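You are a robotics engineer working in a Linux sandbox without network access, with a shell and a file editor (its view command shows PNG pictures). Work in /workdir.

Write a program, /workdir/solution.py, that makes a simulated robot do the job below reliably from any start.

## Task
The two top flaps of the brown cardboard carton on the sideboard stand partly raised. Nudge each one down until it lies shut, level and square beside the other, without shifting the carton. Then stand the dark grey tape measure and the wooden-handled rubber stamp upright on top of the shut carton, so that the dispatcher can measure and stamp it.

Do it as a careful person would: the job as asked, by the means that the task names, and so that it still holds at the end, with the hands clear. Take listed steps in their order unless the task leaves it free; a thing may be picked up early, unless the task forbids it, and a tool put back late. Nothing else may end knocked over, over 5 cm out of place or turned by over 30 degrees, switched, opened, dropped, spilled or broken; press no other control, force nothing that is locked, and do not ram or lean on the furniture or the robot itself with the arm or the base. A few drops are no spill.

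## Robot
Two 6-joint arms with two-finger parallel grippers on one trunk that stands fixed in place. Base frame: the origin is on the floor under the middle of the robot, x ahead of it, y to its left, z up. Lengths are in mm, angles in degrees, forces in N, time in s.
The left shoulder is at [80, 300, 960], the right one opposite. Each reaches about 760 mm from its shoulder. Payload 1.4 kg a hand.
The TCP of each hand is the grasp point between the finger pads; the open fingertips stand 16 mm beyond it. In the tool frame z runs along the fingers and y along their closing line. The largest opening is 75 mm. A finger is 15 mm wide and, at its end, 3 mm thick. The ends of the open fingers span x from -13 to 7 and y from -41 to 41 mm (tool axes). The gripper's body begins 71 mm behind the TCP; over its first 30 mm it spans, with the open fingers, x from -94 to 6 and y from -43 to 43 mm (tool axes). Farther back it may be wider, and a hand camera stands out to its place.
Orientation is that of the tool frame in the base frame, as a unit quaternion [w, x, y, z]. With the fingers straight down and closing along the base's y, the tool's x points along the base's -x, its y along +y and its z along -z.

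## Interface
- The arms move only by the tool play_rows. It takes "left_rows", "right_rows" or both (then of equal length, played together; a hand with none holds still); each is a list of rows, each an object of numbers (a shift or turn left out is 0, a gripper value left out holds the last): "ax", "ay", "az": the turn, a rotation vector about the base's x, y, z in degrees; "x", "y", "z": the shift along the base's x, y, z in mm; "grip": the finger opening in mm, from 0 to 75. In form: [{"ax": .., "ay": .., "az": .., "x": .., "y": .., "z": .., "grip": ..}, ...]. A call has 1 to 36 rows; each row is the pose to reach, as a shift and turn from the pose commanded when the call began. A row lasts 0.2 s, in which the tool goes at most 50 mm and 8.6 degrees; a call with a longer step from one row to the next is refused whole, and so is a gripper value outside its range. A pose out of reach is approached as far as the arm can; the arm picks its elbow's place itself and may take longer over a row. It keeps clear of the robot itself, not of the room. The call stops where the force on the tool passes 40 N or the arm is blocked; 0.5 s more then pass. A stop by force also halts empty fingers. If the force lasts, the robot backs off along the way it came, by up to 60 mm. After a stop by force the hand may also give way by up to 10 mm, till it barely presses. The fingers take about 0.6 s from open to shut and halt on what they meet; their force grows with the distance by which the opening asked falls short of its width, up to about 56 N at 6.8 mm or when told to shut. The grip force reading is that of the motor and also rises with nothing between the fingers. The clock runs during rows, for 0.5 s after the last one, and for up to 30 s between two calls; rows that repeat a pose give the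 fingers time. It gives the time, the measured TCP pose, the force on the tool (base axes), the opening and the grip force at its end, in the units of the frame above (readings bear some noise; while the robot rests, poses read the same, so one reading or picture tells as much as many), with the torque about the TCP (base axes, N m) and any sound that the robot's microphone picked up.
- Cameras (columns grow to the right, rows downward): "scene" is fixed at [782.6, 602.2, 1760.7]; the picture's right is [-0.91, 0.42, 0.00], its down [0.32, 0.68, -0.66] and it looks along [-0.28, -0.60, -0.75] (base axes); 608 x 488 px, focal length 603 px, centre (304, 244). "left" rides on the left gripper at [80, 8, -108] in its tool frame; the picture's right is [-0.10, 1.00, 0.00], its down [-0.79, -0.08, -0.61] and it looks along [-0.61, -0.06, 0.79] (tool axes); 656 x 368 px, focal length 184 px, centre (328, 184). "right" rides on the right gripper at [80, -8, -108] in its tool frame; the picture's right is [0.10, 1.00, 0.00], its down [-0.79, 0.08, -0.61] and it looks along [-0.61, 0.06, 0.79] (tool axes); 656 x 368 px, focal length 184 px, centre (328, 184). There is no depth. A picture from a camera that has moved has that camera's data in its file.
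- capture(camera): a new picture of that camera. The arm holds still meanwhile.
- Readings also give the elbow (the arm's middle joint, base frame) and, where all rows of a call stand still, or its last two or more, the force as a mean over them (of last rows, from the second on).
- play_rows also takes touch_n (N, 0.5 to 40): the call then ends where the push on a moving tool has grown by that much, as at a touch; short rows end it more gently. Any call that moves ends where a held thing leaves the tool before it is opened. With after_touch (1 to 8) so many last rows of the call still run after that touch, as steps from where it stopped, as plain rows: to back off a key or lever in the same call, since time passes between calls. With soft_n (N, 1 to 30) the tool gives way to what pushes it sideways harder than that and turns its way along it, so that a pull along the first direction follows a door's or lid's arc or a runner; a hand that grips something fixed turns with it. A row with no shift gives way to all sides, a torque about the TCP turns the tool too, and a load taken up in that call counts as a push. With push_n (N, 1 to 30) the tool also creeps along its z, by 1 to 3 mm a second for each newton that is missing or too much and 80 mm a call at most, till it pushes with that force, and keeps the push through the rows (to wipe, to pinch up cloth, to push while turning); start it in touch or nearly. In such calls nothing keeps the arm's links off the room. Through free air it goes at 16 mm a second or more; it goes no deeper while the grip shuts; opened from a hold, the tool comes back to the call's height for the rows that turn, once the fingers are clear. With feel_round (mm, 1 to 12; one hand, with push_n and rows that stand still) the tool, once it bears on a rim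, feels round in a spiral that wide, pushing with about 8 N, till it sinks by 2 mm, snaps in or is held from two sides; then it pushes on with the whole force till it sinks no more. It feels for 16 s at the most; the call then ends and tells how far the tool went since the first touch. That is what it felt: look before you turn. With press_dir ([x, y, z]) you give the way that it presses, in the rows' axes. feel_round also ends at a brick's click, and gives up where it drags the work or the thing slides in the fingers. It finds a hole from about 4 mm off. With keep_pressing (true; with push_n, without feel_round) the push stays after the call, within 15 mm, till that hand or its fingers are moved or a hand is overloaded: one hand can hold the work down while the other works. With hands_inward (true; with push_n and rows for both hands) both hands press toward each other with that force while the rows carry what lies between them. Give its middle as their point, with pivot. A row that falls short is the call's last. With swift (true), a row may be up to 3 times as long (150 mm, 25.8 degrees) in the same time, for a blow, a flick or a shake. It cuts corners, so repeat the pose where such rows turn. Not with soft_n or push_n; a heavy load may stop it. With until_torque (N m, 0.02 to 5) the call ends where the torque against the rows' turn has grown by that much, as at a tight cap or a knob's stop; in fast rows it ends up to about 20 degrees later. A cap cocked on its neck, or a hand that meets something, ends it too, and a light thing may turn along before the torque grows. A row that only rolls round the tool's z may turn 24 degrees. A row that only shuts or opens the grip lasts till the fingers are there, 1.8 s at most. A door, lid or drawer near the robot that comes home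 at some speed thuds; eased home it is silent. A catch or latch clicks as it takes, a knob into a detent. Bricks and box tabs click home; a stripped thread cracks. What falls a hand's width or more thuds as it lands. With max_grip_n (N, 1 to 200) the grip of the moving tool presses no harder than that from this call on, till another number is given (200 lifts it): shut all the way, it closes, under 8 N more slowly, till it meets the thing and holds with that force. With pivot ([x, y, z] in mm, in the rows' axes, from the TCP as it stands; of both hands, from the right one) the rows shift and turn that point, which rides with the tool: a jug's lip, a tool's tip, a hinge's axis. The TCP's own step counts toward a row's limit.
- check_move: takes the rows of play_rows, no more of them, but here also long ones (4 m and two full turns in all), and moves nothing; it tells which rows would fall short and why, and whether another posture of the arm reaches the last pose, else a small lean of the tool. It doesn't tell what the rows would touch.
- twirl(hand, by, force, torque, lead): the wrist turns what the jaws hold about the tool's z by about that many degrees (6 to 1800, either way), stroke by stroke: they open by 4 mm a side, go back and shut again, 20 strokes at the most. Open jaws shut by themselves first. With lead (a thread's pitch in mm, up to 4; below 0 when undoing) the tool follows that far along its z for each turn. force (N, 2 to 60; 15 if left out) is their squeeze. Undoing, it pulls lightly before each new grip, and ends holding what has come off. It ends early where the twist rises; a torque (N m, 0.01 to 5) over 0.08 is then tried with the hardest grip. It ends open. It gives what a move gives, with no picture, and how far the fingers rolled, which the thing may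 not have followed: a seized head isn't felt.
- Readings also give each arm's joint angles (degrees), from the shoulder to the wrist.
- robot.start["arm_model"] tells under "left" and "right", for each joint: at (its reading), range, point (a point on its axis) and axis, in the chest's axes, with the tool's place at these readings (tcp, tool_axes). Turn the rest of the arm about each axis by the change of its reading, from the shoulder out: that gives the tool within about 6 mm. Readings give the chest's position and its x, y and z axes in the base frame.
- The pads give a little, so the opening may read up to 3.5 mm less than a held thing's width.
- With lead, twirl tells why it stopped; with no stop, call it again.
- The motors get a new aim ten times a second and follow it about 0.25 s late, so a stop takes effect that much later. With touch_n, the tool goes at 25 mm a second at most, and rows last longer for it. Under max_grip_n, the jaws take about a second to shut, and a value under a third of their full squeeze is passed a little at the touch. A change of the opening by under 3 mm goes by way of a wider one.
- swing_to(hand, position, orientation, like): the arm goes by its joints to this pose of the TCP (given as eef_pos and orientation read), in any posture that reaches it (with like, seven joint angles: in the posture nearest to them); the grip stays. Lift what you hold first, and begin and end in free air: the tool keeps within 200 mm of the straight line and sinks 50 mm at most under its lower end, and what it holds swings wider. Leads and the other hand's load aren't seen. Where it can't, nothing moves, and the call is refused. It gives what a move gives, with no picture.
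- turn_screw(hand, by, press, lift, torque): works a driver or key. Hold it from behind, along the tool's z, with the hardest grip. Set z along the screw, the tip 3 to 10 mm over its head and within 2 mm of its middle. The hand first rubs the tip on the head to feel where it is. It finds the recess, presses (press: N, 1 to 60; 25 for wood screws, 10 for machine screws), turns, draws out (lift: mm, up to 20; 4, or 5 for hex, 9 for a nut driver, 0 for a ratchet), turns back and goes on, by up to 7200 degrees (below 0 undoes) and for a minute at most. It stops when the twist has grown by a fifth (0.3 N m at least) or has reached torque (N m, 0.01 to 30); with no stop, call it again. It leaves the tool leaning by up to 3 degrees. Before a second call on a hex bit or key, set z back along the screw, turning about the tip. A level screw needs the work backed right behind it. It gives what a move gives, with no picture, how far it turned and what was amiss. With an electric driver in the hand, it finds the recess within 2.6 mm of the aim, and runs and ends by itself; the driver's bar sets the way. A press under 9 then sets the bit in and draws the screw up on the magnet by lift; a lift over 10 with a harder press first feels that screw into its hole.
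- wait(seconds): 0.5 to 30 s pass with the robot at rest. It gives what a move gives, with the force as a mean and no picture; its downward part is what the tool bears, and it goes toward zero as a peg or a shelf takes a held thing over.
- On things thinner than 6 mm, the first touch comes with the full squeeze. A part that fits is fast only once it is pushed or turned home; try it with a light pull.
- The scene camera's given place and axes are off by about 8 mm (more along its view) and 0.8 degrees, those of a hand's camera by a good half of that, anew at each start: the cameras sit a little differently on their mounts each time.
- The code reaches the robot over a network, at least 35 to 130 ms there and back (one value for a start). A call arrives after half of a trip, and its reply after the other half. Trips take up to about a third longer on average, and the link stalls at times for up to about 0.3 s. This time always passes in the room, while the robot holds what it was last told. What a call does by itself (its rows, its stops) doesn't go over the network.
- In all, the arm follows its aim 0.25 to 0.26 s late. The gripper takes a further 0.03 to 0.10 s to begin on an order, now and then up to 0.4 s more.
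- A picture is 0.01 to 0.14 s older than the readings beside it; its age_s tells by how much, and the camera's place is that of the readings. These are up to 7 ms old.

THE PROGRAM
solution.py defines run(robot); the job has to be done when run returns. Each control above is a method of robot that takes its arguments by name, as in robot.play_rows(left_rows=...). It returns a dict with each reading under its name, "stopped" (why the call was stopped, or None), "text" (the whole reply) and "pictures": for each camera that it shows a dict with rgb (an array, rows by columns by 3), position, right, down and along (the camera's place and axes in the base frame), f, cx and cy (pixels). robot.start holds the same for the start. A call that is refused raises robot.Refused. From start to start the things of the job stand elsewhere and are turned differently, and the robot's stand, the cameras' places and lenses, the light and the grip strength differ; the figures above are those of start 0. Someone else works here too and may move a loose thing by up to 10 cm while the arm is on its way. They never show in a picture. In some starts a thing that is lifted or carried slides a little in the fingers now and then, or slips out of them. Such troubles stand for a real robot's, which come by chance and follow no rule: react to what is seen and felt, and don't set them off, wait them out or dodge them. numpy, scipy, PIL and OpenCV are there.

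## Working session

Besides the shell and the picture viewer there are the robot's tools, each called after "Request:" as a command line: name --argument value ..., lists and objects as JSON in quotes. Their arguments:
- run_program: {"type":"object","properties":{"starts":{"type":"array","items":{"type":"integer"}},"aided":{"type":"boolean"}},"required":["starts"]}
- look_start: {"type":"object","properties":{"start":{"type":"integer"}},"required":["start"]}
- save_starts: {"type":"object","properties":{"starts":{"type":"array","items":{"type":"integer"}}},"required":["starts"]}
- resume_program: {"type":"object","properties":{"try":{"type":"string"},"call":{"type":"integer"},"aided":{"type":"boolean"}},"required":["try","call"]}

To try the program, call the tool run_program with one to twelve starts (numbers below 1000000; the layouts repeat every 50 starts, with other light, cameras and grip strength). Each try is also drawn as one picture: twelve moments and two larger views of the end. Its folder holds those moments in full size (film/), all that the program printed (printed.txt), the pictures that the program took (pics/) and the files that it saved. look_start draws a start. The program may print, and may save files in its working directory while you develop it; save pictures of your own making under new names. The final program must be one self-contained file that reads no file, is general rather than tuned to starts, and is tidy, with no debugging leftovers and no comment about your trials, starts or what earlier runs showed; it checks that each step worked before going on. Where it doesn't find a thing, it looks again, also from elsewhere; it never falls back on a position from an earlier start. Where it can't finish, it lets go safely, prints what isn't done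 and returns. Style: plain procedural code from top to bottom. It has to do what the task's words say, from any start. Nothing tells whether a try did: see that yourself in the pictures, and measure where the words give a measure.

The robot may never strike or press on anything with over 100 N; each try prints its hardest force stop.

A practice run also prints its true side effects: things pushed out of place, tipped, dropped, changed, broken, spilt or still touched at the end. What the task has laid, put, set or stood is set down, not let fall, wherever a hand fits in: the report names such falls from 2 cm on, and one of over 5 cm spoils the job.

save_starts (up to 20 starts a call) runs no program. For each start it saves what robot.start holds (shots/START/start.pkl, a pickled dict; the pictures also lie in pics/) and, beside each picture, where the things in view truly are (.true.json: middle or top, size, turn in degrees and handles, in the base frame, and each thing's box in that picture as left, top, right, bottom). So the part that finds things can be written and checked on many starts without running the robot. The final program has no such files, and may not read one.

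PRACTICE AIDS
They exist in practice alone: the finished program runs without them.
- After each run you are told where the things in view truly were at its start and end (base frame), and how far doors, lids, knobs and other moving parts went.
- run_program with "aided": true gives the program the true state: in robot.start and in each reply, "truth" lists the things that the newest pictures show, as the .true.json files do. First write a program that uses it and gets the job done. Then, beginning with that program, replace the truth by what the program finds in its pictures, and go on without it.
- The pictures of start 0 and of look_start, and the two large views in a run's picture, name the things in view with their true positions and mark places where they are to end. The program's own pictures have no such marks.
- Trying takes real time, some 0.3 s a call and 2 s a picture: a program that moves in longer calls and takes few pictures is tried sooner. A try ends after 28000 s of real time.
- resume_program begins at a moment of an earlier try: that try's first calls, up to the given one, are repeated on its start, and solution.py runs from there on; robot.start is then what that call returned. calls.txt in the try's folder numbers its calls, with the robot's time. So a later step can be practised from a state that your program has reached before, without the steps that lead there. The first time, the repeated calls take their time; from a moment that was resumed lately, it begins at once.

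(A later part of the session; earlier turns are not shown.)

```bash
cd /workdir && cat > dev/held.py <<'EOF'
import sys,re,numpy as np
for d in sys.argv[1:]:
    segs=[];cur=[]
    for l in open(d+'/log.txt'):
        m=re.search(r'g ([\d.]+).*HELD \[([^\]]*)\] z(\d+) t(\d+)',l)
        if m: cur.append(np.r_[np.array(m.group(2).split(),float),int(m.group(3)),int(m.group(4)),float(m.group(1))])
        elif re.search(r'\. [lr] \d+ ->',l) and cur: segs.append(np.array(cur));cur=[]
    print(d[5:].replace('start',''),' | '.join('%s d%.0f z%d t%d g%d'%(s[0,:3].astype(int),abs(s[:,:3]-s[0,:3]).max(),s[-1,3],s[-1,4],s[0,5]) for s in segs))
EOF
python3 dev/held.py $(ls -dv runs/011* runs/012*) | sed -E 's/ +/ /g'; grep "STOP" runs/012_start410/log.txt | cut -c100-400; cat runs/012_start410/calls.txt | sed -n 46,50p | cut -c1-300
```

```text
011_13 [ 5 0 -1] d4 z1090 t7 g33 | [17 2 11] d5 z1095 t1 g35
011_18 [20 -1 6] d6 z954 t0 g37 | [28 -3 11] d5 z1087 t7 g36 | [32 4 23] d8 z1091 t4 g37
011_30 [31 3 15] d1 z971 t5 g35 | [43 -9 14] d1 z1084 t2 g35 | [0 1 9] d2 z1089 t0 g36
011_38 [10 0 23] d8 z1085 t3 g32 | [25 4 23] d7 z1096 t4 g32
011_50 [11 0 -5] d5 z1084 t1 g33 | [18 0 8] d2 z1093 t2 g36
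011_1003 [ 7 -1 40] d2 z954 t0 g32 | [17 5 23] d4 z1085 t3 g32 | [21 1 8] d5 z1089 t0 g36
011_5011 [ 9 -3 15] d13 z1084 t0 g39 | [17 1 18] d3 z1090 t1 g37
011_20004 [36 11 19] d10 z1094 t2 g33 | [27 1 14] d3 z959 t1 g37 | [34 3 15] d7 z1100 t8 g37
011_98712 [13 0 5] d4 z1096 t4 g35 | [ 5 -1 -6] d10 z1089 t1 g35
011_345607 [25 1 18] d13 z1088 t10 g34 | [11 0 -1] d13 z1089 t1 g38
011_654333 [13 -1 12] d27 z1084 t2 g35 | [24 -1 12] d7 z1099 t9 g35
011_777709 [16 -2 9] d3 z1085 t2 g36 | [22 3 21] d2 z1090 t1 g35
012_105 [12 1 3] d5 z1084 t1 g35 | [ 4 -1 0] d3 z1089 t1 g35
012_206 [16 2 1] d2 z1084 t1 g36 | [17 -2 6] d7 z1089 t0 g34
012_308 [ 13 1 -10] d12 z1084 t0 g35 | [13 1 17] d3 z1140 t3 g34
012_410 [ 6 2 19] d1 z975 t3 g36 | [15 2 -6] d4 z1090 t2 g36
012_514 [15 -3 -5] d3 z954 t1 g36 | [14 0 -1] d3 z1087 t7 g35 | [22 -3 18] d26 z1091 t12 g36
012_615 [26 -3 16] d8 z1084 t1 g35 | [17 0 9] d3 z1089 t1 g35
012_716 [10 0 0] d24 z954 t2 g34 | [5 2 7] d3 z1085 t2 g34 | [16 -1 14] d3 z1090 t1 g36
012_817 [18 1 17] d3 z1084 t1 g37 | [8 1 6] d2 z1089 t1 g35
012_919 [20 0 3] d2 z1085 t2 g36 | [16 -3 16] d5 z1089 t1 g36
012_1020 [16 -6 12] d5 z1085 t2 g40 | [16 3 10] d3 z1090 t2 g38
012_1122 [10 1 21] d7 z1084 t2 g41 | [11 -2 18] d5 z1089 t0 g38
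012_1224 [12 -1 -3] d45 z1083 t1 g33 | [20 -1 19] d8 z1089 t1 g33
 0.06] o 0.0 g 31.0 STOP stopped in row 8 (right hand): the held thing left the tool; the commanded pose is now the measured one  
46 100.4 s play_rows
47 102.1 s play_rows
48 104.5 s play_rows
49 105.9 s play_rows
50 107.5 s play_rows
```

```bash
cd /workdir && ls && cat build.sh && wc -l src/* && cat src/a_geom.py src/b_vision.py
```

```text
build.sh
dev
pics
runs
shots
solution.py
src
start0
#!/bin/bash
cd /workdir
cat src/[a-d]_*.py > solution.py
if [ "$1" != final ]; then cat dev/wrap.py >> solution.py; fi
python3 -c "import solution" && rm -rf __pycache__
  213 src/a_geom.py
  351 src/b_vision.py
  166 src/c_motion.py
  499 src/d_job.py
 1229 total
"""Shut the carton's two flaps, then stand the tape measure and the stamp on it.

Lengths are in mm and angles in degrees, in the base frame unless stated.
A carton is [x, y, z, yaw, flap angle, flap angle] and a standing thing is
[x, y, z, yaw]. In both, x, y, z is the middle of the foot.
"""
from collections import namedtuple

import cv2
import numpy as np
from scipy.spatial.transform import Rotation

UP = np.array([0.0, 0.0, 1.0])
TABLE = 920.0
HALF_LENGTH, HALF_WIDTH, HINGE_HEIGHT, CARTON_HEIGHT, FLAP = 140.0, 100.0, 127.5, 130.0, 99.5
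TAPE, STAMP = "tape measure", "rubber stamp"

SIDE = {"left": 1.0, "right": -1.0}
UPPER_ARM, FOREARM, FOREARM_BEND, WRIST = 264.0, 252.2, 13.76, 74.0
WRIST_TO_TCP = np.array([44.0, 0.0, 166.3])
JOINT_LOW = np.array([-100.0, -60.0, 27.0, -87.0, 4.0, -116.0])
JOINT_HIGH = np.array([100.0, 110.0, 165.0, 87.0, 176.0, 116.0])
WIDE = 75.0
SAG = 18.0

TILTS = np.arange(30.0, 82, 3)
GRASP_HEIGHTS = {TAPE: (45.0, 53.0), STAMP: (54.0, 59.0)}
OPENINGS = (WIDE, 60.0, 48.0)
CARTON_MATCH, NEAR_MATCH, SEARCH_MATCH = 0.5, {TAPE: 0.45, STAMP: 0.38}, {TAPE: 0.6, STAMP: 0.38}
SHUT_ANGLE = 6.0
LOOKOUTS = (10.0, 40.0, -20.0)

Fit = namedtuple("Fit", "pose turn match support")


# ---------------------------------------------------------------- geometry

def rot(vector):
    return Rotation.from_rotvec(vector, degrees=True).as_matrix()


def rotvec(matrix):
    return Rotation.from_matrix(matrix).as_rotvec(degrees=True)


def length(vectors):
    return np.linalg.norm(vectors, axis=-1)


def wrap(angle, period=360.0):
    return (angle + period / 2) % period - period / 2


def grid(*values):
    """All combinations of the values, one flat array for each."""
    return [a.ravel() for a in np.meshgrid(*values, indexing="ij")]


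def attitude(heading, tilt, roll=0.0):
    """Tool axes with the fingers tilted from straight down toward a heading."""
    angles = np.stack(np.broadcast_arrays(heading, 180.0 - tilt, roll), -1)
    return Rotation.from_euler("ZYZ", angles, degrees=True).as_matrix()


def arm_base(hand):
    return np.array([60.0, 300.0 * SIDE[hand], 960.0])


def bearing(hand, point):
    way = point - arm_base(hand)
    return np.degrees(np.arctan2(way[..., 1], way[..., 0]))


def inverse(hand, position, axes):
    """Joint angles (elbow up) for tool poses; too far a pose gives a straight elbow."""
    wrist = position - axes @ WRIST_TO_TCP - arm_base(hand)
    swing = np.arctan2(wrist[..., 1], wrist[..., 0])
    out = np.stack([np.cos(swing), np.sin(swing), 0 * swing], -1)
    x, z = axes[..., 0] + 0 * out, axes[..., 2] + 0 * out
    pitch = np.arctan2((z * out).sum(-1), z[..., 2]) % (2 * np.pi)
    yaw = np.arcsin(np.clip((z * np.cross(UP, out)).sum(-1), -1, 1))
    x0 = out * np.cos(pitch)[..., None] - UP * np.sin(pitch)[..., None]
    roll = np.arctan2((x * np.cross(z, x0)).sum(-1), (x * x0).sum(-1))
    r = length(wrist[..., :2]) - 20 - WRIST * np.sin(pitch)
    h = wrist[..., 2] - WRIST * np.cos(pitch)
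    bend = np.arccos(np.clip((r * r + h * h - UPPER_ARM ** 2 - FOREARM ** 2) / (2 * UPPER_ARM * FOREARM), -1, 1))
    lean = np.arctan2(r, h) - np.arctan2(FOREARM * np.sin(bend), UPPER_ARM + FOREARM * np.cos(bend))
    elbow = bend + np.radians(FOREARM_BEND)
    return np.degrees(np.stack([swing, lean, elbow, pitch - lean - elbow, np.pi / 2 + yaw, roll], -1))


def forward(hand, joints):
    """Tool position, tool axes, elbow and wrist for joint angles."""
    swing, lean, elbow, pitch, yaw, roll = np.moveaxis(np.radians(joints), -1, 0)
    out = np.stack([np.cos(swing), np.sin(swing), 0 * swing], -1)

    def link(size, angle):
        return size * (out * np.sin(angle)[..., None] + UP * np.cos(angle)[..., None])

    elbow_at = arm_base(hand) + 20 * out + link(UPPER_ARM, lean)
    wrist_at = elbow_at + link(FOREARM, lean + elbow - np.radians(FOREARM_BEND))
    turn = Rotation.from_euler("ZYX", np.stack([swing, lean + elbow + pitch, np.pi / 2 - yaw], -1))
    axes = (turn * Rotation.from_rotvec(roll[..., None] * UP)).as_matrix()
    return wrist_at + link(WRIST, lean + elbow + pitch) + axes @ WRIST_TO_TCP, axes, elbow_at, wrist_at


def joint_room(joints):
    return np.minimum(joints - JOINT_LOW, JOINT_HIGH - joints).min(-1)


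def hand_balls(hand, opening):
    """Spheres (x, y, z, radius; tool axes) that cover fingers, gripper and camera stalk."""
    y, side = opening / 2, SIDE[hand]
    half = np.array([(0, y + 1, 13, 4), (-3, y + 1, -3, 8), (-4, y + 2, -17, 10), (-5, y + 4, -31, 12),
                     (-4, y + 9, -46, 12), (-4, y + 13, -61, 13), (-45, y + 4, -62, 13),
                     (-10, 28, -86, 18), (-45, 28, -86, 18), (-80, 28, -86, 18)])
    rest = [(-44, 0, -118, 36), (-44, 0, -166, 42), (20, 2 * side, -125, 13), (50, 5 * side, -117, 13),
            (80, 8 * side, -108, 16)]
    return np.vstack([half, half * [1, -1, 1, 1], rest])


def arm_balls(hand, joints, balls):
    """Centres and radii of the spheres that ride on the tool, followed by those of the arm."""
    position, axes, elbow, wrist = forward(hand, joints)
    centres = position[..., None, :] + balls[:, :3] @ np.swapaxes(axes, -1, -2)
    links = [elbow + t * (wrist - elbow) for t in np.linspace(0, 1, 7)]
    links += [elbow + t * (arm_base(hand) - elbow) for t in (0.2, 0.4, 0.6)]
    knuckle, across = position - axes @ WRIST_TO_TCP, np.cross(UP, wrist - arm_base(hand))
    links.append(knuckle + 52 * np.cross((knuckle - wrist) / WRIST, across / length(across)[..., None]))
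    return np.concatenate([centres, np.stack(links, -2)], -2), np.r_[balls[:, 3], [42.0] * len(links)]


def gaps(centres, radii, boxes):
    """Each sphere's distance from the sideboard's top and from boxes (middle, axes, half size)."""
    gap = np.hypot(np.maximum(280 - centres[..., 0], 0), np.maximum(centres[..., 2] - TABLE, 0))
    for middle, axes, half in boxes:
        over = abs((centres - middle) @ axes) - half
        gap = np.minimum(gap, length(np.maximum(over, 0)) + np.minimum(over.max(-1), 0))
    return gap - radii


def clearance(hand, joints, balls, boxes):
    return gaps(*arm_balls(hand, joints, balls), boxes).min(-1)


# ---------------------------------------------------------------- shapes

CARTON_FACES = [(0, 1, 2), (6, 7, 8), (0, 6, 2), (1, 7, 3), (2, 3, 4), (8, 9, 10), (2, 3, 8)]
CARTON_EDGES = [(0, 1), (2, 3), (4, 5), (0, 2), (1, 3), (6, 7), (8, 9), (10, 11), (6, 8), (7, 9),
                (0, 6), (1, 7), (2, 8), (3, 9)]
FLAP_ENDS = [(2, 4), (3, 5), (8, 10), (9, 11)]


def axes_of(body):
    return rot(body[3] * UP)


def on_carton(carton, along, across, height):
    return np.stack(np.broadcast_arrays(along, across, height), -1) @ axes_of(carton).T + carton[:3]


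def carton_corners(carton):
    """For each long side: the two ends of its foot, of its hinge and of its flap's free edge."""
    corners = []
    for side, angle in zip((1, -1), np.radians(carton[4:6])):
        for across, height in ((HALF_WIDTH, 0), (HALF_WIDTH, HINGE_HEIGHT),
                               (HALF_WIDTH - FLAP * np.cos(angle), HINGE_HEIGHT + FLAP * np.sin(angle))):
            corners += [(HALF_LENGTH, side * across, height), (-HALF_LENGTH, side * across, height)]
    return on_carton(carton, *np.transpose(corners))


def carton_boxes(carton):
    """The body and the two flaps as boxes."""
    axes, corners = axes_of(carton), carton_corners(carton)
    boxes = [(carton[:3] + UP * CARTON_HEIGHT / 2, axes, np.array([HALF_LENGTH, HALF_WIDTH, CARTON_HEIGHT / 2]))]
    for flap, angle in ((corners[2:6], -carton[4]), (corners[8:12], carton[5])):
        boxes.append((flap.mean(0), axes @ rot([angle, 0, 0]), np.array([HALF_LENGTH, FLAP / 2, 2.0])))
    return boxes


def tape_parts():
    case = []
    for inset, y in ((0.0, 12.0), (3.0, 14.7)):
        outline = [(32.5, inset), (35.5 - inset, 3)]
        outline += [((35.5 - inset) * np.cos(a), 32.5 + (34.5 - inset) * np.sin(a)) for a in np.arange(6) * np.pi / 11]
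        case += [(a * x, b * y, z) for x, z in outline for a in (1, -1) for b in (1, -1)]
    discs = [(26.5 * np.cos(a), y, 35.5 + 26.5 * np.sin(a)) for a in np.arange(12) * np.pi / 6 for y in (16.3, -16.3)]
    return [np.array(case + discs)]


def stamp_parts():
    def turned(profile):
        return np.array([(r * np.cos(a), r * np.sin(a), z) for r, z in profile for a in np.arange(14) * np.pi / 7])

    corner = (28.7, 13.3, 3), (30.2, 13.3, 5), (28.7, 14.8, 5), (30.2, 13.3, 16), (28.7, 14.8, 16), (28.2, 12.8, 18)
    block = [(a * x, b * y, z) for a in (1, -1) for b in (1, -1) for x, y, z in corner]
    knob = turned([(7.5, 40), (13.7, 54), (15.2, 63), (13.7, 68.5), (8, 74), (2, 76.5)])
    return [np.array(block), knob, turned([(7.8, 18), (7.3, 41)])]


PARTS = {TAPE: tape_parts(), STAMP: stamp_parts()}


def thing_points(name, thing):
    return np.vstack(PARTS[name]) @ axes_of(thing).T + thing[:3]


def thing_boxes(name, thing):
    axes = axes_of(thing)
    return [(thing[:3] + axes @ (part.max(0) + part.min(0)) / 2, axes, np.ptp(part, axis=0) / 2)
            for part in PARTS[name]]


# ---------------------------------------------------------------- vision

def project(view, points):
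    local = (points - view["eye"]) @ view["axes"].T
    return view["centre"] + view["f"] * local[..., :2] / np.maximum(local[..., 2:], 1.0)


def depth_of(view, points):
    return (points - view["eye"]) @ view["axes"][2]


def rays(view, pixels):
    flat = (pixels - view["centre"]) / view["f"]
    return np.concatenate([flat, np.ones_like(flat[..., :1])], -1) @ view["axes"]


def sample(image, pixels):
    """Interpolated image values; zero outside the picture."""
    spots = np.clip(pixels, -9, 9999).astype(np.float32).reshape(-1, pixels.shape[-2], 2)
    values = [cv2.remap(image, spots[i:i + 30000], None, cv2.INTER_LINEAR) for i in range(0, len(spots), 30000)]
    return np.concatenate(values).reshape(pixels.shape[:-1] + image.shape[2:])


def read_pose(reading, hand):
    w, x, y, z = reading[hand + "_orientation"]
    return np.array(reading[hand + "_eef_pos"], float), Rotation.from_quat([x, y, z, w]).as_matrix()


def free_of_robot(view, camera, reading):
    """1 where the picture shows the room and 0 where it shows an arm."""
    free = np.ones(view["rgb"].shape[:2], np.float32)
    for hand in SIDE:
        position, axes = read_pose(reading, hand)
        y = reading[hand + "_opening"] / 2
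        if hand == camera:
            finger = np.array([(5, y - 2, 19), (5, y + 6, 19), (-14, y - 2, 3), (8, y + 27, -55), (8, y + 28, -70),
                               (8, y, -75), (-66, y - 2, -62)])
            body = np.array([(x, b * 50, z) for x, z in ((7, -56), (-70, -60), (7, -120)) for b in (1, -1)])
            for part in (finger, finger * [1, -1, 1], body):
                outline = cv2.convexHull(project(view, position + part @ axes.T).round().astype(np.int32))
                cv2.fillConvexPoly(free, outline, 0)
            continue
        centres, radii = arm_balls(hand, inverse(hand, position, axes), hand_balls(hand, 2 * y))
        for pixel, depth, radius in zip(project(view, centres), depth_of(view, centres), radii):
            if depth > 100:
                cv2.circle(free, (int(pixel[0]), int(pixel[1])), int((radius + 16) * view["f"] / depth), 0, -1)
    return free


def plumb(view):
    """The small turn of a camera that makes the room's straight lines upright, level and square."""
    lines = cv2.createLineSegmentDetector().detect(cv2.cvtColor(view["rgb"], cv2.COLOR_RGB2GRAY))[0]
    turn = np.zeros(3)
    if lines is None:
        return turn
    lines = lines.reshape(-1, 2, 2)
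    size = length(lines[:, 0] - lines[:, 1])
    worth = np.minimum(size, 120) / 40 * (size > 14) * (sample(view["free"], lines).min(1) > 0.99)
    normals = np.cross(rays(view, lines[:, 0]), rays(view, lines[:, 1]))
    normals /= length(normals)[:, None]
    for tolerance in (5, 4, 3, 2, 1.5, 1, 1, 0.7, 0.7, 0.7):
        turned = normals @ rot(turn).T
        direction = np.eye(3)[abs(turned).argmin(1)]
        miss, slope = np.degrees((turned * direction).sum(1)), np.cross(turned, direction)
        weighted = slope.T * worth / (1 + (miss / tolerance) ** 2) ** 2
        turn -= np.linalg.solve(weighted @ slope + np.eye(3) / 16, weighted @ miss + turn / 16)
    return turn


def turn_view(view, turn):
    view["eye"] = view["pivot"] + turn @ (view["eye"] - view["pivot"])
    view["axes"] = view["axes"] @ turn.T


def shift_view(view, shift):
    view["eye"], view["pivot"] = view["eye"] + shift, view["pivot"] + shift


def box_depth(view, boxes, grow):
    """For each pixel, the depth at which its ray enters a box (very far where it meets none)."""
    rows, columns = view["free"].shape
    sight = rays(view, np.dstack(np.meshgrid(np.arange(0, columns, 2) + 0.5, np.arange(0, rows, 2) + 0.5)))
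    depth = np.full(sight.shape[:2], 1e4)
    for middle, axes, half in boxes:
        origin, way = (view["eye"] - middle) @ axes, sight @ axes + 1e-9
        a, b = (-half - grow - origin) / way, (half + grow - origin) / way
        near, far = np.minimum(a, b).max(-1), np.maximum(a, b).min(-1)
        depth = np.where((near < far) & (near > 0), np.minimum(near, depth), depth)
    return cv2.resize(depth.astype(np.float32), (columns, rows), interpolation=cv2.INTER_NEAREST)


def make_view(camera, reading):
    """A picture with its camera, as brightness and two hues. A hand's camera is set right by the room's lines."""
    picture = reading["pictures"][camera]
    view = {"rgb": np.ascontiguousarray(picture["rgb"], np.uint8), "eye": np.array(picture["position"], float),
            "axes": np.array([picture["right"], picture["down"], picture["along"]], float),
            "f": picture["f"], "centre": np.array([picture["cx"], picture["cy"]]) - 0.5}
    view["free"] = free_of_robot(view, camera, reading)
    view["pivot"] = view["eye"]
    if camera in SIDE:
        view["pivot"] = read_pose(reading, camera)[0]
        view["skew"] = rot(plumb(view))
        turn_view(view, view["skew"])
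    red, green, blue = cv2.split(np.log(cv2.GaussianBlur(view["rgb"].astype(np.float32), (0, 0), 0.7) + 8))
    view["colour"] = np.dstack([(red + green + blue) / 3, red - green, green - blue])
    return view


def ground_colour(view, carton):
    """The colour of the sideboard's top as this camera gives it."""
    bare = view["free"] if carton is None else view["free"] * (box_depth(view, carton_boxes(carton), 15) > 9e3)
    pixels = project(view, np.stack(grid(np.arange(440.0, 790, 10), np.arange(-450.0, 450, 10), TABLE), -1))
    top = sample(view["colour"], pixels)[sample(bare, pixels) > 0.99]
    return np.median(top if len(top) > 60 else view["colour"][view["free"] > 0], 0)


def ramp(value, low, high):
    return np.clip((value - low) / (high - low), 0, 1)


def likeness(view, name):
    """How much each pixel looks like dark grey plastic (tape measure) or else like wood or card."""
    light, red, yellow = cv2.split(view["colour"] - view["ground"])
    if name == TAPE:
        return ramp(-light - 2 * np.minimum(red + yellow, 0), 0.4, 0.75) * ramp(red + yellow, 0.33, 0.23)
    return ramp(red + yellow, 0.12, 0.24) * (yellow > 0.08) * (yellow < 0.55) * (red > 0.02) * (red < 0.42)


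def carton_outline(view, corners):
    """Points on the carton's visible edges, each as two corners and a share between them."""
    rows = []
    for a, b in CARTON_EDGES + [(a, b) for a, b in FLAP_ENDS if corners[b, 2] - corners[a, 2] > 7]:
        count = int(length(corners[a] - corners[b]) / 7)
        rows += [(a, b, (k + 0.5) / count) for k in range(count)]
    a, b, share = (np.array(column) for column in zip(*rows))
    sight = corners[a] + share[:, None] * (corners[b] - corners[a]) - view["eye"]
    shown = sight @ view["axes"][2] > 20
    for origin, i, j in CARTON_FACES:
        u, v = corners[i] - corners[origin], corners[j] - corners[origin]
        normal = np.cross(u, v)
        reach = (corners[origin] - view["eye"]) @ normal / (sight @ normal + 1e-9)
        hit = view["eye"] + reach[:, None] * sight - corners[origin]
        inside = (abs(hit @ u / (u @ u) - 0.5) < 0.5) & (abs(hit @ v / (v @ v) - 0.5) < 0.5)
        shown &= ~(inside & (reach > 0) & (reach < 0.995))
    return a[shown], b[shown], share[shown]


def thing_outline(view, name, points):
    """Points round a thing's silhouette, in the same form as those of the carton."""
    pixels = project(view, points).astype(np.float32)
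    starts = np.cumsum([0] + [len(part) for part in PARTS[name]])
    hulls = [i + cv2.convexHull(pixels[i:j], returnPoints=False).ravel() for i, j in zip(starts, starts[1:])]
    rows = []
    for hull in hulls:
        after = np.roll(hull, -1)
        run = np.r_[0, np.cumsum(length(pixels[after] - pixels[hull]))]
        place = np.interp(np.arange(0, run[-1], max(1.5, run[-1] / 70)), run, np.arange(len(run)))
        for k, share in zip(place.astype(int) % len(hull), place % 1):
            spot = (pixels[hull[k]] + share * (pixels[after[k]] - pixels[hull[k]])).tolist()
            if all(other is hull or cv2.pointPolygonTest(pixels[other], spot, True) < -0.5 for other in hulls):
                rows.append((hull[k], after[k], share))
    return [np.array(column) for column in zip(*rows)] if rows else [np.zeros(0)] * 3


def fit_edges(view, model, outline, guess, spread, ranges, turn_spread, judge):
    """Draw a model's outline onto the picture's edges.

    The camera may turn a little too. judge(inside, outside) tells, from the pixels on an edge's two sides,
    how far it counts and whether it is in view. The fit's match is the share of the outline that lies
    on edges, and its support is by how many points these outnumber the others.
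    """
    prior = np.r_[guess, 0.0, 0.0, 0.0]
    state, stiffness = prior.copy(), np.r_[spread, [turn_spread] * 3] ** -2.0

    def points(values):
        return (model(values[:-3]) - view["pivot"]) @ rot(values[-3:]) + view["pivot"]

    def trace(values, a, b, share):
        corners = points(values)
        return project(view, corners[a] + share[:, None] * (corners[b] - corners[a]))

    for reach in ranges:
        a, b, share = outline(points(state))
        if len(a) < 10:
            return Fit(prior[:-3], np.zeros(3), 0.0, 0.0)
        pixels = trace(state, a, b, share)
        tangent = trace(state, a, b, share + 0.01) - pixels
        tangent = (tangent / (length(tangent)[:, None] + 1e-9))[:, None]
        normal = tangent[..., ::-1] * [1, -1]
        offsets = np.arange(-reach, reach + 0.01, 0.25)
        line = pixels[:, None] + offsets[:, None] * normal
        step = sum(sample(view["colour"], line + k * tangent + normal)
                   - sample(view["colour"], line + k * tangent - normal) for k in (-1.5, 0, 1.5))
        edge = length(step * [1, 1.5, 1.5]) / 3
        peak = np.pad(edge[:, 1:-1] * (edge[:, 1:-1] >= np.maximum(edge[:, 2:], edge[:, :-2])), ((0, 0), (1, 1)))
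        strength = peak ** 2 / (peak ** 2 + 0.07 ** 2)
        strength *= judge(line - 2 * normal, line + 2 * normal)[0]
        best = np.argmax(strength * np.exp(-0.85 * (offsets / reach) ** 2), 1)
        shown = judge(pixels - 2 * normal[:, 0], pixels + 2 * normal[:, 0])[1]
        miss, weight = offsets[best], strength[np.arange(len(best)), best] * shown
        slope = np.stack([((trace(state + e, a, b, share) - pixels) * normal[:, 0]).sum(1) / 0.1
                          for e in 0.1 * np.eye(len(state))], 1)
        change = np.zeros(len(state))
        for _ in range(6):
            weighted = slope.T * weight / (1 + ((miss - slope @ change) / (0.35 * reach)) ** 2) ** 2 / 2
            change = np.linalg.solve(weighted @ slope + np.diag(stiffness),
                                     weighted @ miss + (prior - state) * stiffness)
        state += change
    hits = (weight * np.exp(-0.25 * (miss - slope @ change) ** 2)).sum()
    return Fit(state[:-3], state[-3:], hits / (0.8 * shown.sum() + 0.2 * len(a)), 2 * hits - shown.sum())


def best_of(fits):
    return max(fits, key=lambda fit: fit.match)


def fit_carton(view, guess, spread, turn_spread=0.4, ranges=(12, 9, 6, 4, 3, 3)):
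    def judge(inside, outside):
        shown = sample(view["free"], inside) * sample(view["free"], outside) > 0.99
        return shown, shown

    return fit_edges(view, carton_corners, lambda corners: carton_outline(view, corners), guess, spread, ranges,
                     turn_spread, judge)


def rims(view, spots, points, shares):
    """For a convex body put at each spot: pixels on its outline, their outward normals and their weights."""
    pixels = project(view, spots[:, None] + points).astype(np.float32)
    angles = np.arange(14, dtype=np.float32) * np.pi / 7
    rim = np.take_along_axis(pixels, (pixels @ np.stack([np.cos(angles), np.sin(angles)])).argmax(1)[..., None], 1)
    side = np.roll(rim, -1, 1) - rim
    pixels = np.concatenate([rim + share * side for share in shares], 1)
    side = np.tile(side, (1, len(shares), 1))
    size = length(side) + 1e-6
    return pixels, side[..., ::-1] * [1, -1] / size[..., None], size / size.sum(1, keepdims=True)


def flap_angle(view, carton, flap):
    """The angle at which the flap's own colour fills its outline and ends there; nan where that doesn't show."""
    angles = np.arange(0.0, 71, 2)[:, None]
    side, slope = 1 if flap == 4 else -1, np.radians(angles)

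    def pixels(along, out):
        return project(view, on_carton(carton, along, side * (HALF_WIDTH - out * np.cos(slope)),
                                       HINGE_HEIGHT + 1 + out * np.sin(slope)))

    face = pixels(*grid(np.arange(-120.0, 121, 20), np.arange(20.0, 90, 20)))
    own = np.median(sample(view["colour"], face), 1, keepdims=True)
    end, out = grid([-1, 1], np.arange(30.0, 95, 4))
    inside, outside = pixels(end * (HALF_LENGTH - 5), out), pixels(end * (HALF_LENGTH + 5), out)
    shown = sample(view["free"], inside) * sample(view["free"], outside) > 0.99
    within, beyond = (length(sample(view["colour"], spots) - own) for spots in (inside, outside))
    score = (shown * (beyond - within) / (beyond + within + 0.05)).mean(1)
    return angles[score.argmax(), 0] if score.max() > 0.25 else np.nan


def fit_flaps(view, carton, spread, turn_spread=0.4):
    """Fit the carton, read its flaps' angles, and fit it again with these."""
    fit = fit_carton(view, carton, np.r_[spread, 2, 2], turn_spread)
    turned = dict(view)
    turn_view(turned, rot(fit.turn))
    angles = np.array([flap_angle(turned, fit.pose, flap) for flap in (4, 5)])
    guess = np.r_[fit.pose[:4], np.where(np.isnan(angles), carton[4:], angles)]
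    return fit_carton(view, guess, np.r_[spread, 0.3, 0.3], turn_spread)


def search_carton(view, flaps, turn_spread=0.4):
    """Look for the carton all over the sideboard."""
    card = (cv2.GaussianBlur(likeness(view, "carton"), (0, 0), 3) - 0.5) * view["free"]
    spots = np.stack(grid(np.arange(350.0, 830, 15), np.arange(-300.0, 301, 15), TABLE), -1)
    guesses = []
    for yaw in range(0, 180, 10):
        rim, out, weight = rims(view, spots, carton_corners(np.r_[0, 0, 0, yaw, flaps]), (0.1, 0.3, 0.5, 0.7, 0.9))
        score = ((sample(card, rim - 6 * out) - sample(card, rim + 6 * out)) * weight).sum(1)
        guesses.append((score.max(), [*spots[score.argmax()], yaw, *flaps]))
    fits = [fit_carton(view, guess, [50, 50, 6, 20, 8, 8], turn_spread, (14, 12, 9, 6, 4, 3))
            for _, guess in sorted(guesses, reverse=True)[:4]]
    return fit_flaps(view, best_of(fits).pose, [50, 50, 6, 20], turn_spread)


def thing_maps(view, name, carton):
    """The maps by which a thing is told from its ground.

    Against the carton the stamp's colour tells nothing, and the carton's own edges are left out.
    """
    light, red, yellow = cv2.split(view["colour"])
    like, depth = likeness(view, name), box_depth(view, carton_boxes(carton), 4)
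    level = (red + yellow) / 0.13 if name == STAMP else (-light - 1.5 * (red + yellow)) / 0.3
    vague = (depth < 9e3) * like * (name == STAMP)
    corners = carton_corners(carton)
    a, b, share = carton_outline(view, corners)
    ends = project(view, corners[a] + share[:, None] * (corners[b] - corners[a])).clip(-999, 9999).round()
    same_edge = (a[1:] == a[:-1]) & (b[1:] == b[:-1]) & (np.diff(share) < 0.08)
    cv2.polylines(depth, list(np.stack([ends[:-1], ends[1:]], 1)[same_edge].astype(np.int32)), False, 0, 4)
    return np.dstack([like, level, vague, depth * (view["free"] > 0)]).astype(np.float32)


def judge_rim(maps, depth, inside, outside):
    """How much pairs of pixels look like the rim of a thing at that depth, and whether it would show there."""
    inner, outer = sample(maps, inside), sample(maps, outside)
    shown = (np.minimum(inner[..., 3], outer[..., 3]) > depth - 30) & (depth > 60)
    contrast = np.maximum(ramp(inner[..., 1] - outer[..., 1], 0.2, 1.2) * (1 - inner[..., 2]), outer[..., 2])
    return np.maximum(0.15 + 0.85 * inner[..., 0], 0.6 * outer[..., 2]) * contrast * shown, shown


def fit_thing(view, name, maps, guess):
    depth = max(depth_of(view, np.array(guess[:3]) + 35 * UP), 50)
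    reach = np.clip(8 * view["f"] / depth, 4, 10)
    return fit_edges(view, lambda values: thing_points(name, values), lambda points: thing_outline(view, name, points),
                     guess, [12, 12, 5, 20], (reach, reach, 0.7 * reach, 3, 3), 0.01,
                     lambda inside, outside: judge_rim(maps, depth, inside, outside))


def search_thing(view, name, carton, spots, expected=None):
    """Fit a thing at the likeliest of the spots for each yaw, then nearer and farther, and keep the best fit.

    Of fits that are about as good, the one closest to the expected pose wins.
    """
    def merit(fit):
        return fit.match - (0 if expected is None else min(0.004 * length(fit.pose[:3] - expected[:3]), 0.12))

    maps, guesses = thing_maps(view, name, carton), [] if expected is None else [expected]
    for yaw in range(0, 180, 15):
        score = 0.0
        for part in PARTS[name][:2]:
            rim, out, weight = rims(view, spots, part @ rot(yaw * UP).T, (0.25, 0.75))
            depth = depth_of(view, spots + part.mean(0))[:, None]
            out *= 5 * view["f"] / np.maximum(depth, 50)[..., None]
            likely, shown = judge_rim(maps, depth, rim - out, rim + out)
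            score += ((likely + 0.3 * ~shown) * weight).sum(1)
        guesses.append([*spots[score.argmax()], yaw])
    best = max((fit_thing(view, name, maps, guess) for guess in guesses), key=merit)
    ends = best.pose[:3] + np.outer([0, 70], UP)
    guesses = [best.pose + np.r_[farther * way / length(way), yaw]
               for way in ends - view["eye"] for farther in (-18, 9) for yaw in (-12, 12)]
    return max([best] + [fit_thing(view, name, maps, guess) for guess in guesses], key=merit)


def spots_near(point, reach, step, heights=(-8.0, 0.0, 8.0)):
    offsets = np.arange(-reach, reach + 1.0, step)
    return point[:3] + np.stack(grid(offsets, offsets, heights), -1)


def standing_spots(carton):
    """Places that an arm can reach on the sideboard beside the carton and, once it is shut, on the carton."""
    spots = np.stack(grid(np.arange(310.0, 820, 9), np.arange(-560.0, 561, 9), TABLE), -1)
    gap = gaps(spots + 60 * UP, 0, carton_boxes(carton)[:1])
    on_top = (gap < -5) & (max(carton[4:]) < SHUT_ANGLE)
    spots[on_top, 2] += CARTON_HEIGHT
    reach = np.minimum(*(length(spots - arm_base(hand)) for hand in SIDE))
    return spots[(reach < 770) & (on_top | (gap > 5))]
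```

```bash
cd /workdir && cat src/c_motion.py
```

```text
# ---------------------------------------------------------------- motion

def pose_of(rig, hand):
    return read_pose(rig["reading"], hand)


def true_pose(rig, hand):
    """The hand's pose as its camera last showed it to differ from the readings."""
    (position, axes), (shift, skew) = pose_of(rig, hand), rig["error"][hand]
    return position + shift, skew @ axes


def as_read(rig, hand, position, axes):
    """What the readings would be with the hand truly at this pose."""
    shift, skew = rig["error"][hand]
    return position - shift, skew.T @ axes


def opening_of(rig, hand):
    return rig["reading"][hand + "_opening"]


def other_hand(hand):
    return "left" if hand == "right" else "right"


def obstacles(rig, hand, without=None):
    """Boxes round the carton (the first three), the things and the other hand."""
    boxes = [] if rig["carton"] is None else carton_boxes(rig["carton"])
    for name, thing in rig["things"].items():
        if name != without:
            boxes += thing_boxes(name, thing)
    position, axes = pose_of(rig, other_hand(hand))
    return boxes + [(position - 95 * axes[:, 2], axes, np.array([90.0, 55.0, 105.0]))]


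def play(rig, hand, positions, axes, stride):
    """Follow finely spaced poses at up to stride mm a row, easing in and out. False if that was stopped."""
    turns = length(rotvec(axes[1:] @ np.swapaxes(axes[:-1], 1, 2)))
    effort = np.r_[0, np.cumsum(np.maximum(length(np.diff(positions, axis=0)) / stride, turns / 6.5) + 1e-6)]
    count = int(effort[-1]) + 2
    pace = np.minimum(np.minimum(np.arange(count), np.arange(count)[::-1]) + 1, 2)
    picks = np.interp(np.cumsum(pace) / pace.sum() * effort[-1], effort, np.arange(len(effort))).round().astype(int)
    for first in range(0, count, 36):
        origin, frame = rig["aim"][hand]
        part = picks[first:first + 36]
        values = np.hstack([positions[part] - origin, rotvec(axes[part] @ frame.T)])
        rows = [dict(zip(("x", "y", "z", "ax", "ay", "az"), row)) for row in values.tolist()]
        rig["reading"] = rig["robot"].play_rows(**{hand + "_rows": rows})
        stopped = rig["reading"]["stopped"]
        rig["aim"][hand] = pose_of(rig, hand) if stopped else (positions[part[-1]], axes[part[-1]])
        if stopped or length(pose_of(rig, hand)[0] - positions[part[-1]]) > 50:
            return False
    return True


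def within_reach(hand, position, axes):
    """The pose itself, or else with the fingers leant outward as little as the arm needs to get there."""
    across = rot(bearing(hand, position) * UP)[:, 1]
    leant = rot(-np.arange(0.0, 25.0)[:, None] * across) @ axes
    return position, leant[np.argmax(np.minimum(joint_room(inverse(hand, position, leant)), 0))]


def slide(rig, hand, position, axes, stride=14.0):
    """Move the commanded pose along a straight line."""
    (origin, frame), (position, axes) = rig["aim"][hand], within_reach(hand, position, axes)
    share = np.linspace(0, 1, 201)[:, None]
    return play(rig, hand, origin + share * (position - origin), rot(share * rotvec(axes @ frame.T)) @ frame, stride)


def trim(rig, hand, position, axes, tolerance):
    """Bring the measured pose to a pose close by, commanding as far beyond it as the soft joints trail."""
    for _ in range(3):
        at, frame = pose_of(rig, hand)
        miss, twist = position - at, rotvec(within_reach(hand, position, axes)[1] @ frame.T)
        if length(miss) < tolerance and length(twist) < tolerance:
            break
        aim, aim_axes = rig["aim"][hand]
        if not slide(rig, hand, position + np.clip(aim + 0.8 * miss - position, -12, 12), rot(0.6 * twist) @ aim_axes):
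            return False
    return length(pose_of(rig, hand)[0] - position) < tolerance + 6


def shortfall(gap, run):
    """By how much paths come nearer to things than they should, given how near their two ends are."""
    need = np.minimum(gap[:, :1] + 0.3 * run, gap[:, -1:] + 0.3 * (run[:, -1:] - run))
    return np.maximum(np.minimum(need - 2, 35) - gap, 0).max(1)


def travel(rig, hand, goal, load=None):
    """Go to joint angles by the shortest of a family of arcs that keeps clear. load: name and tool points."""
    start = inverse(hand, *rig["aim"][hand])
    if abs(goal - start).max() < 0.5:
        return True
    balls, offset = hand_balls(hand, opening_of(rig, hand)), rig["error"][hand][0]
    if load:
        balls, offset = np.vstack([balls, np.c_[load[1], np.full(len(load[1]), 4.0)]]), offset - SAG * UP
    boxes = obstacles(rig, hand, load[0] if load else None)
    lift, fold, begin, end = grid([0, 6, 12, 18, 26, 36], [0, 12, 25, 40], [0, 0.25], [1, 0.75])

    def arcs(count, k):
        share = np.linspace(0, 1, count)
        done = ramp(share, begin[k, None], end[k, None])[..., None]
        bulge = lift[k, None] * [0, -1, 0, 0.6, 0, 0] + fold[k, None] * [0, -1, 1, 0, 0, 0]
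        joints = start + (3 - 2 * done) * done ** 2 * (goal - start) + np.sin(np.pi * share)[:, None] * bulge[:, None]
        return np.clip(joints, np.minimum(JOINT_LOW, start), np.maximum(JOINT_HIGH, start))

    centres, radii = arm_balls(hand, arcs(40, np.arange(len(lift))).reshape(-1, 6), balls)
    centres = centres.reshape(len(lift), 40, -1, 3) + offset
    run = np.cumsum(length(np.diff(centres, axis=1, prepend=centres[:, :1])).max(-1), 1)
    gap = gaps(centres, radii, boxes).min(-1)
    over_clutter = gaps(centres, radii, []).min(-1) - 70
    best = np.argmin(shortfall(gap, run) + 0.3 * shortfall(over_clutter, run) + 0.01 * run[:, -1])
    if gap[best].min() < min(gap[best, 0] - 4, 0):
        return False
    positions, axes = forward(hand, arcs(800, np.array([best]))[0])[:2]
    if not play(rig, hand, positions, axes, 28.0 if load else 40.0):
        rig["aim"][hand] = pose_of(rig, hand)
    return length(pose_of(rig, hand)[0] - positions[-1]) < 50


def raise_hand(rig, hand, height):
    """Go up to that height without turning, drawing back toward the shoulder where the reach needs it."""
    position, axes = rig["aim"][hand]
    rise, inward = height - position[2], -rot(bearing(hand, position) * UP)[:, 0]
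    if rise > 0:
        goals = position + rise * UP + np.arange(0.0, 0.6 * rise, 3)[:, None] * inward
        reached = joint_room(inverse(hand, goals, axes)) >= 0
        slide(rig, hand, goals[np.argmax(reached) if reached.any() else -1], axes, 20.0)


def lower_to_rest(rig, hand, axes, lowest, stride):
    """Step straight down till the hand no longer follows, then ease the push. False if it meets nothing."""
    heights = [pose_of(rig, hand)[0][2]]
    while len(heights) < 4 or np.ptp(heights[-4:]) > 3.5:
        if heights[-1] < lowest or not slide(rig, hand, rig["aim"][hand][0] - 6 * UP, axes, stride):
            return bool(rig["reading"]["stopped"])
        heights.append(pose_of(rig, hand)[0][2])
    return slide(rig, hand, rig["aim"][hand][0] + 4 * UP, axes)


def move_fingers(rig, hand, opening, force=40):
    rows = [{"grip": float(opening)}] * 2
    rig["reading"] = rig["robot"].play_rows(**{hand + "_rows": rows}, max_grip_n=force)
    return opening_of(rig, hand)


def open_fingers(rig, hand, opening):
    for _ in range(3):
        if abs(opening_of(rig, hand) - opening) > 4:
            move_fingers(rig, hand, opening)


def park(rig, hand):
    """Draw the arm back to where it hides the least of the work from the scene camera."""
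    swing, lean = grid(SIDE[hand] * np.arange(0.0, 61, 15), [-12.0, -30.0])
    joints = np.stack(np.broadcast_arrays(swing, lean, 68 - lean, 75.0, 90.0, 0.0), -1)
    centres, radii = arm_balls(hand, joints, hand_balls(hand, WIDE))
    eye = np.array(rig["robot"].start["pictures"]["scene"]["position"])
    sight = np.stack(grid(np.arange(400.0, 760, 50), np.arange(-400.0, 401, 50), TABLE + 50), -1) - eye
    aside = length(np.cross((centres - eye)[:, :, None], sight / length(sight)[:, None]))
    hidden = (aside < radii[:, None] + 15).any(1).sum(1)
    crowding = np.maximum(60 - gaps(centres, radii, obstacles(rig, hand)[:-1]).min(1), 0)
    return travel(rig, hand, joints[np.argmin(hidden + crowding + 0.02 * abs(swing) - 0.02 * lean)])
```

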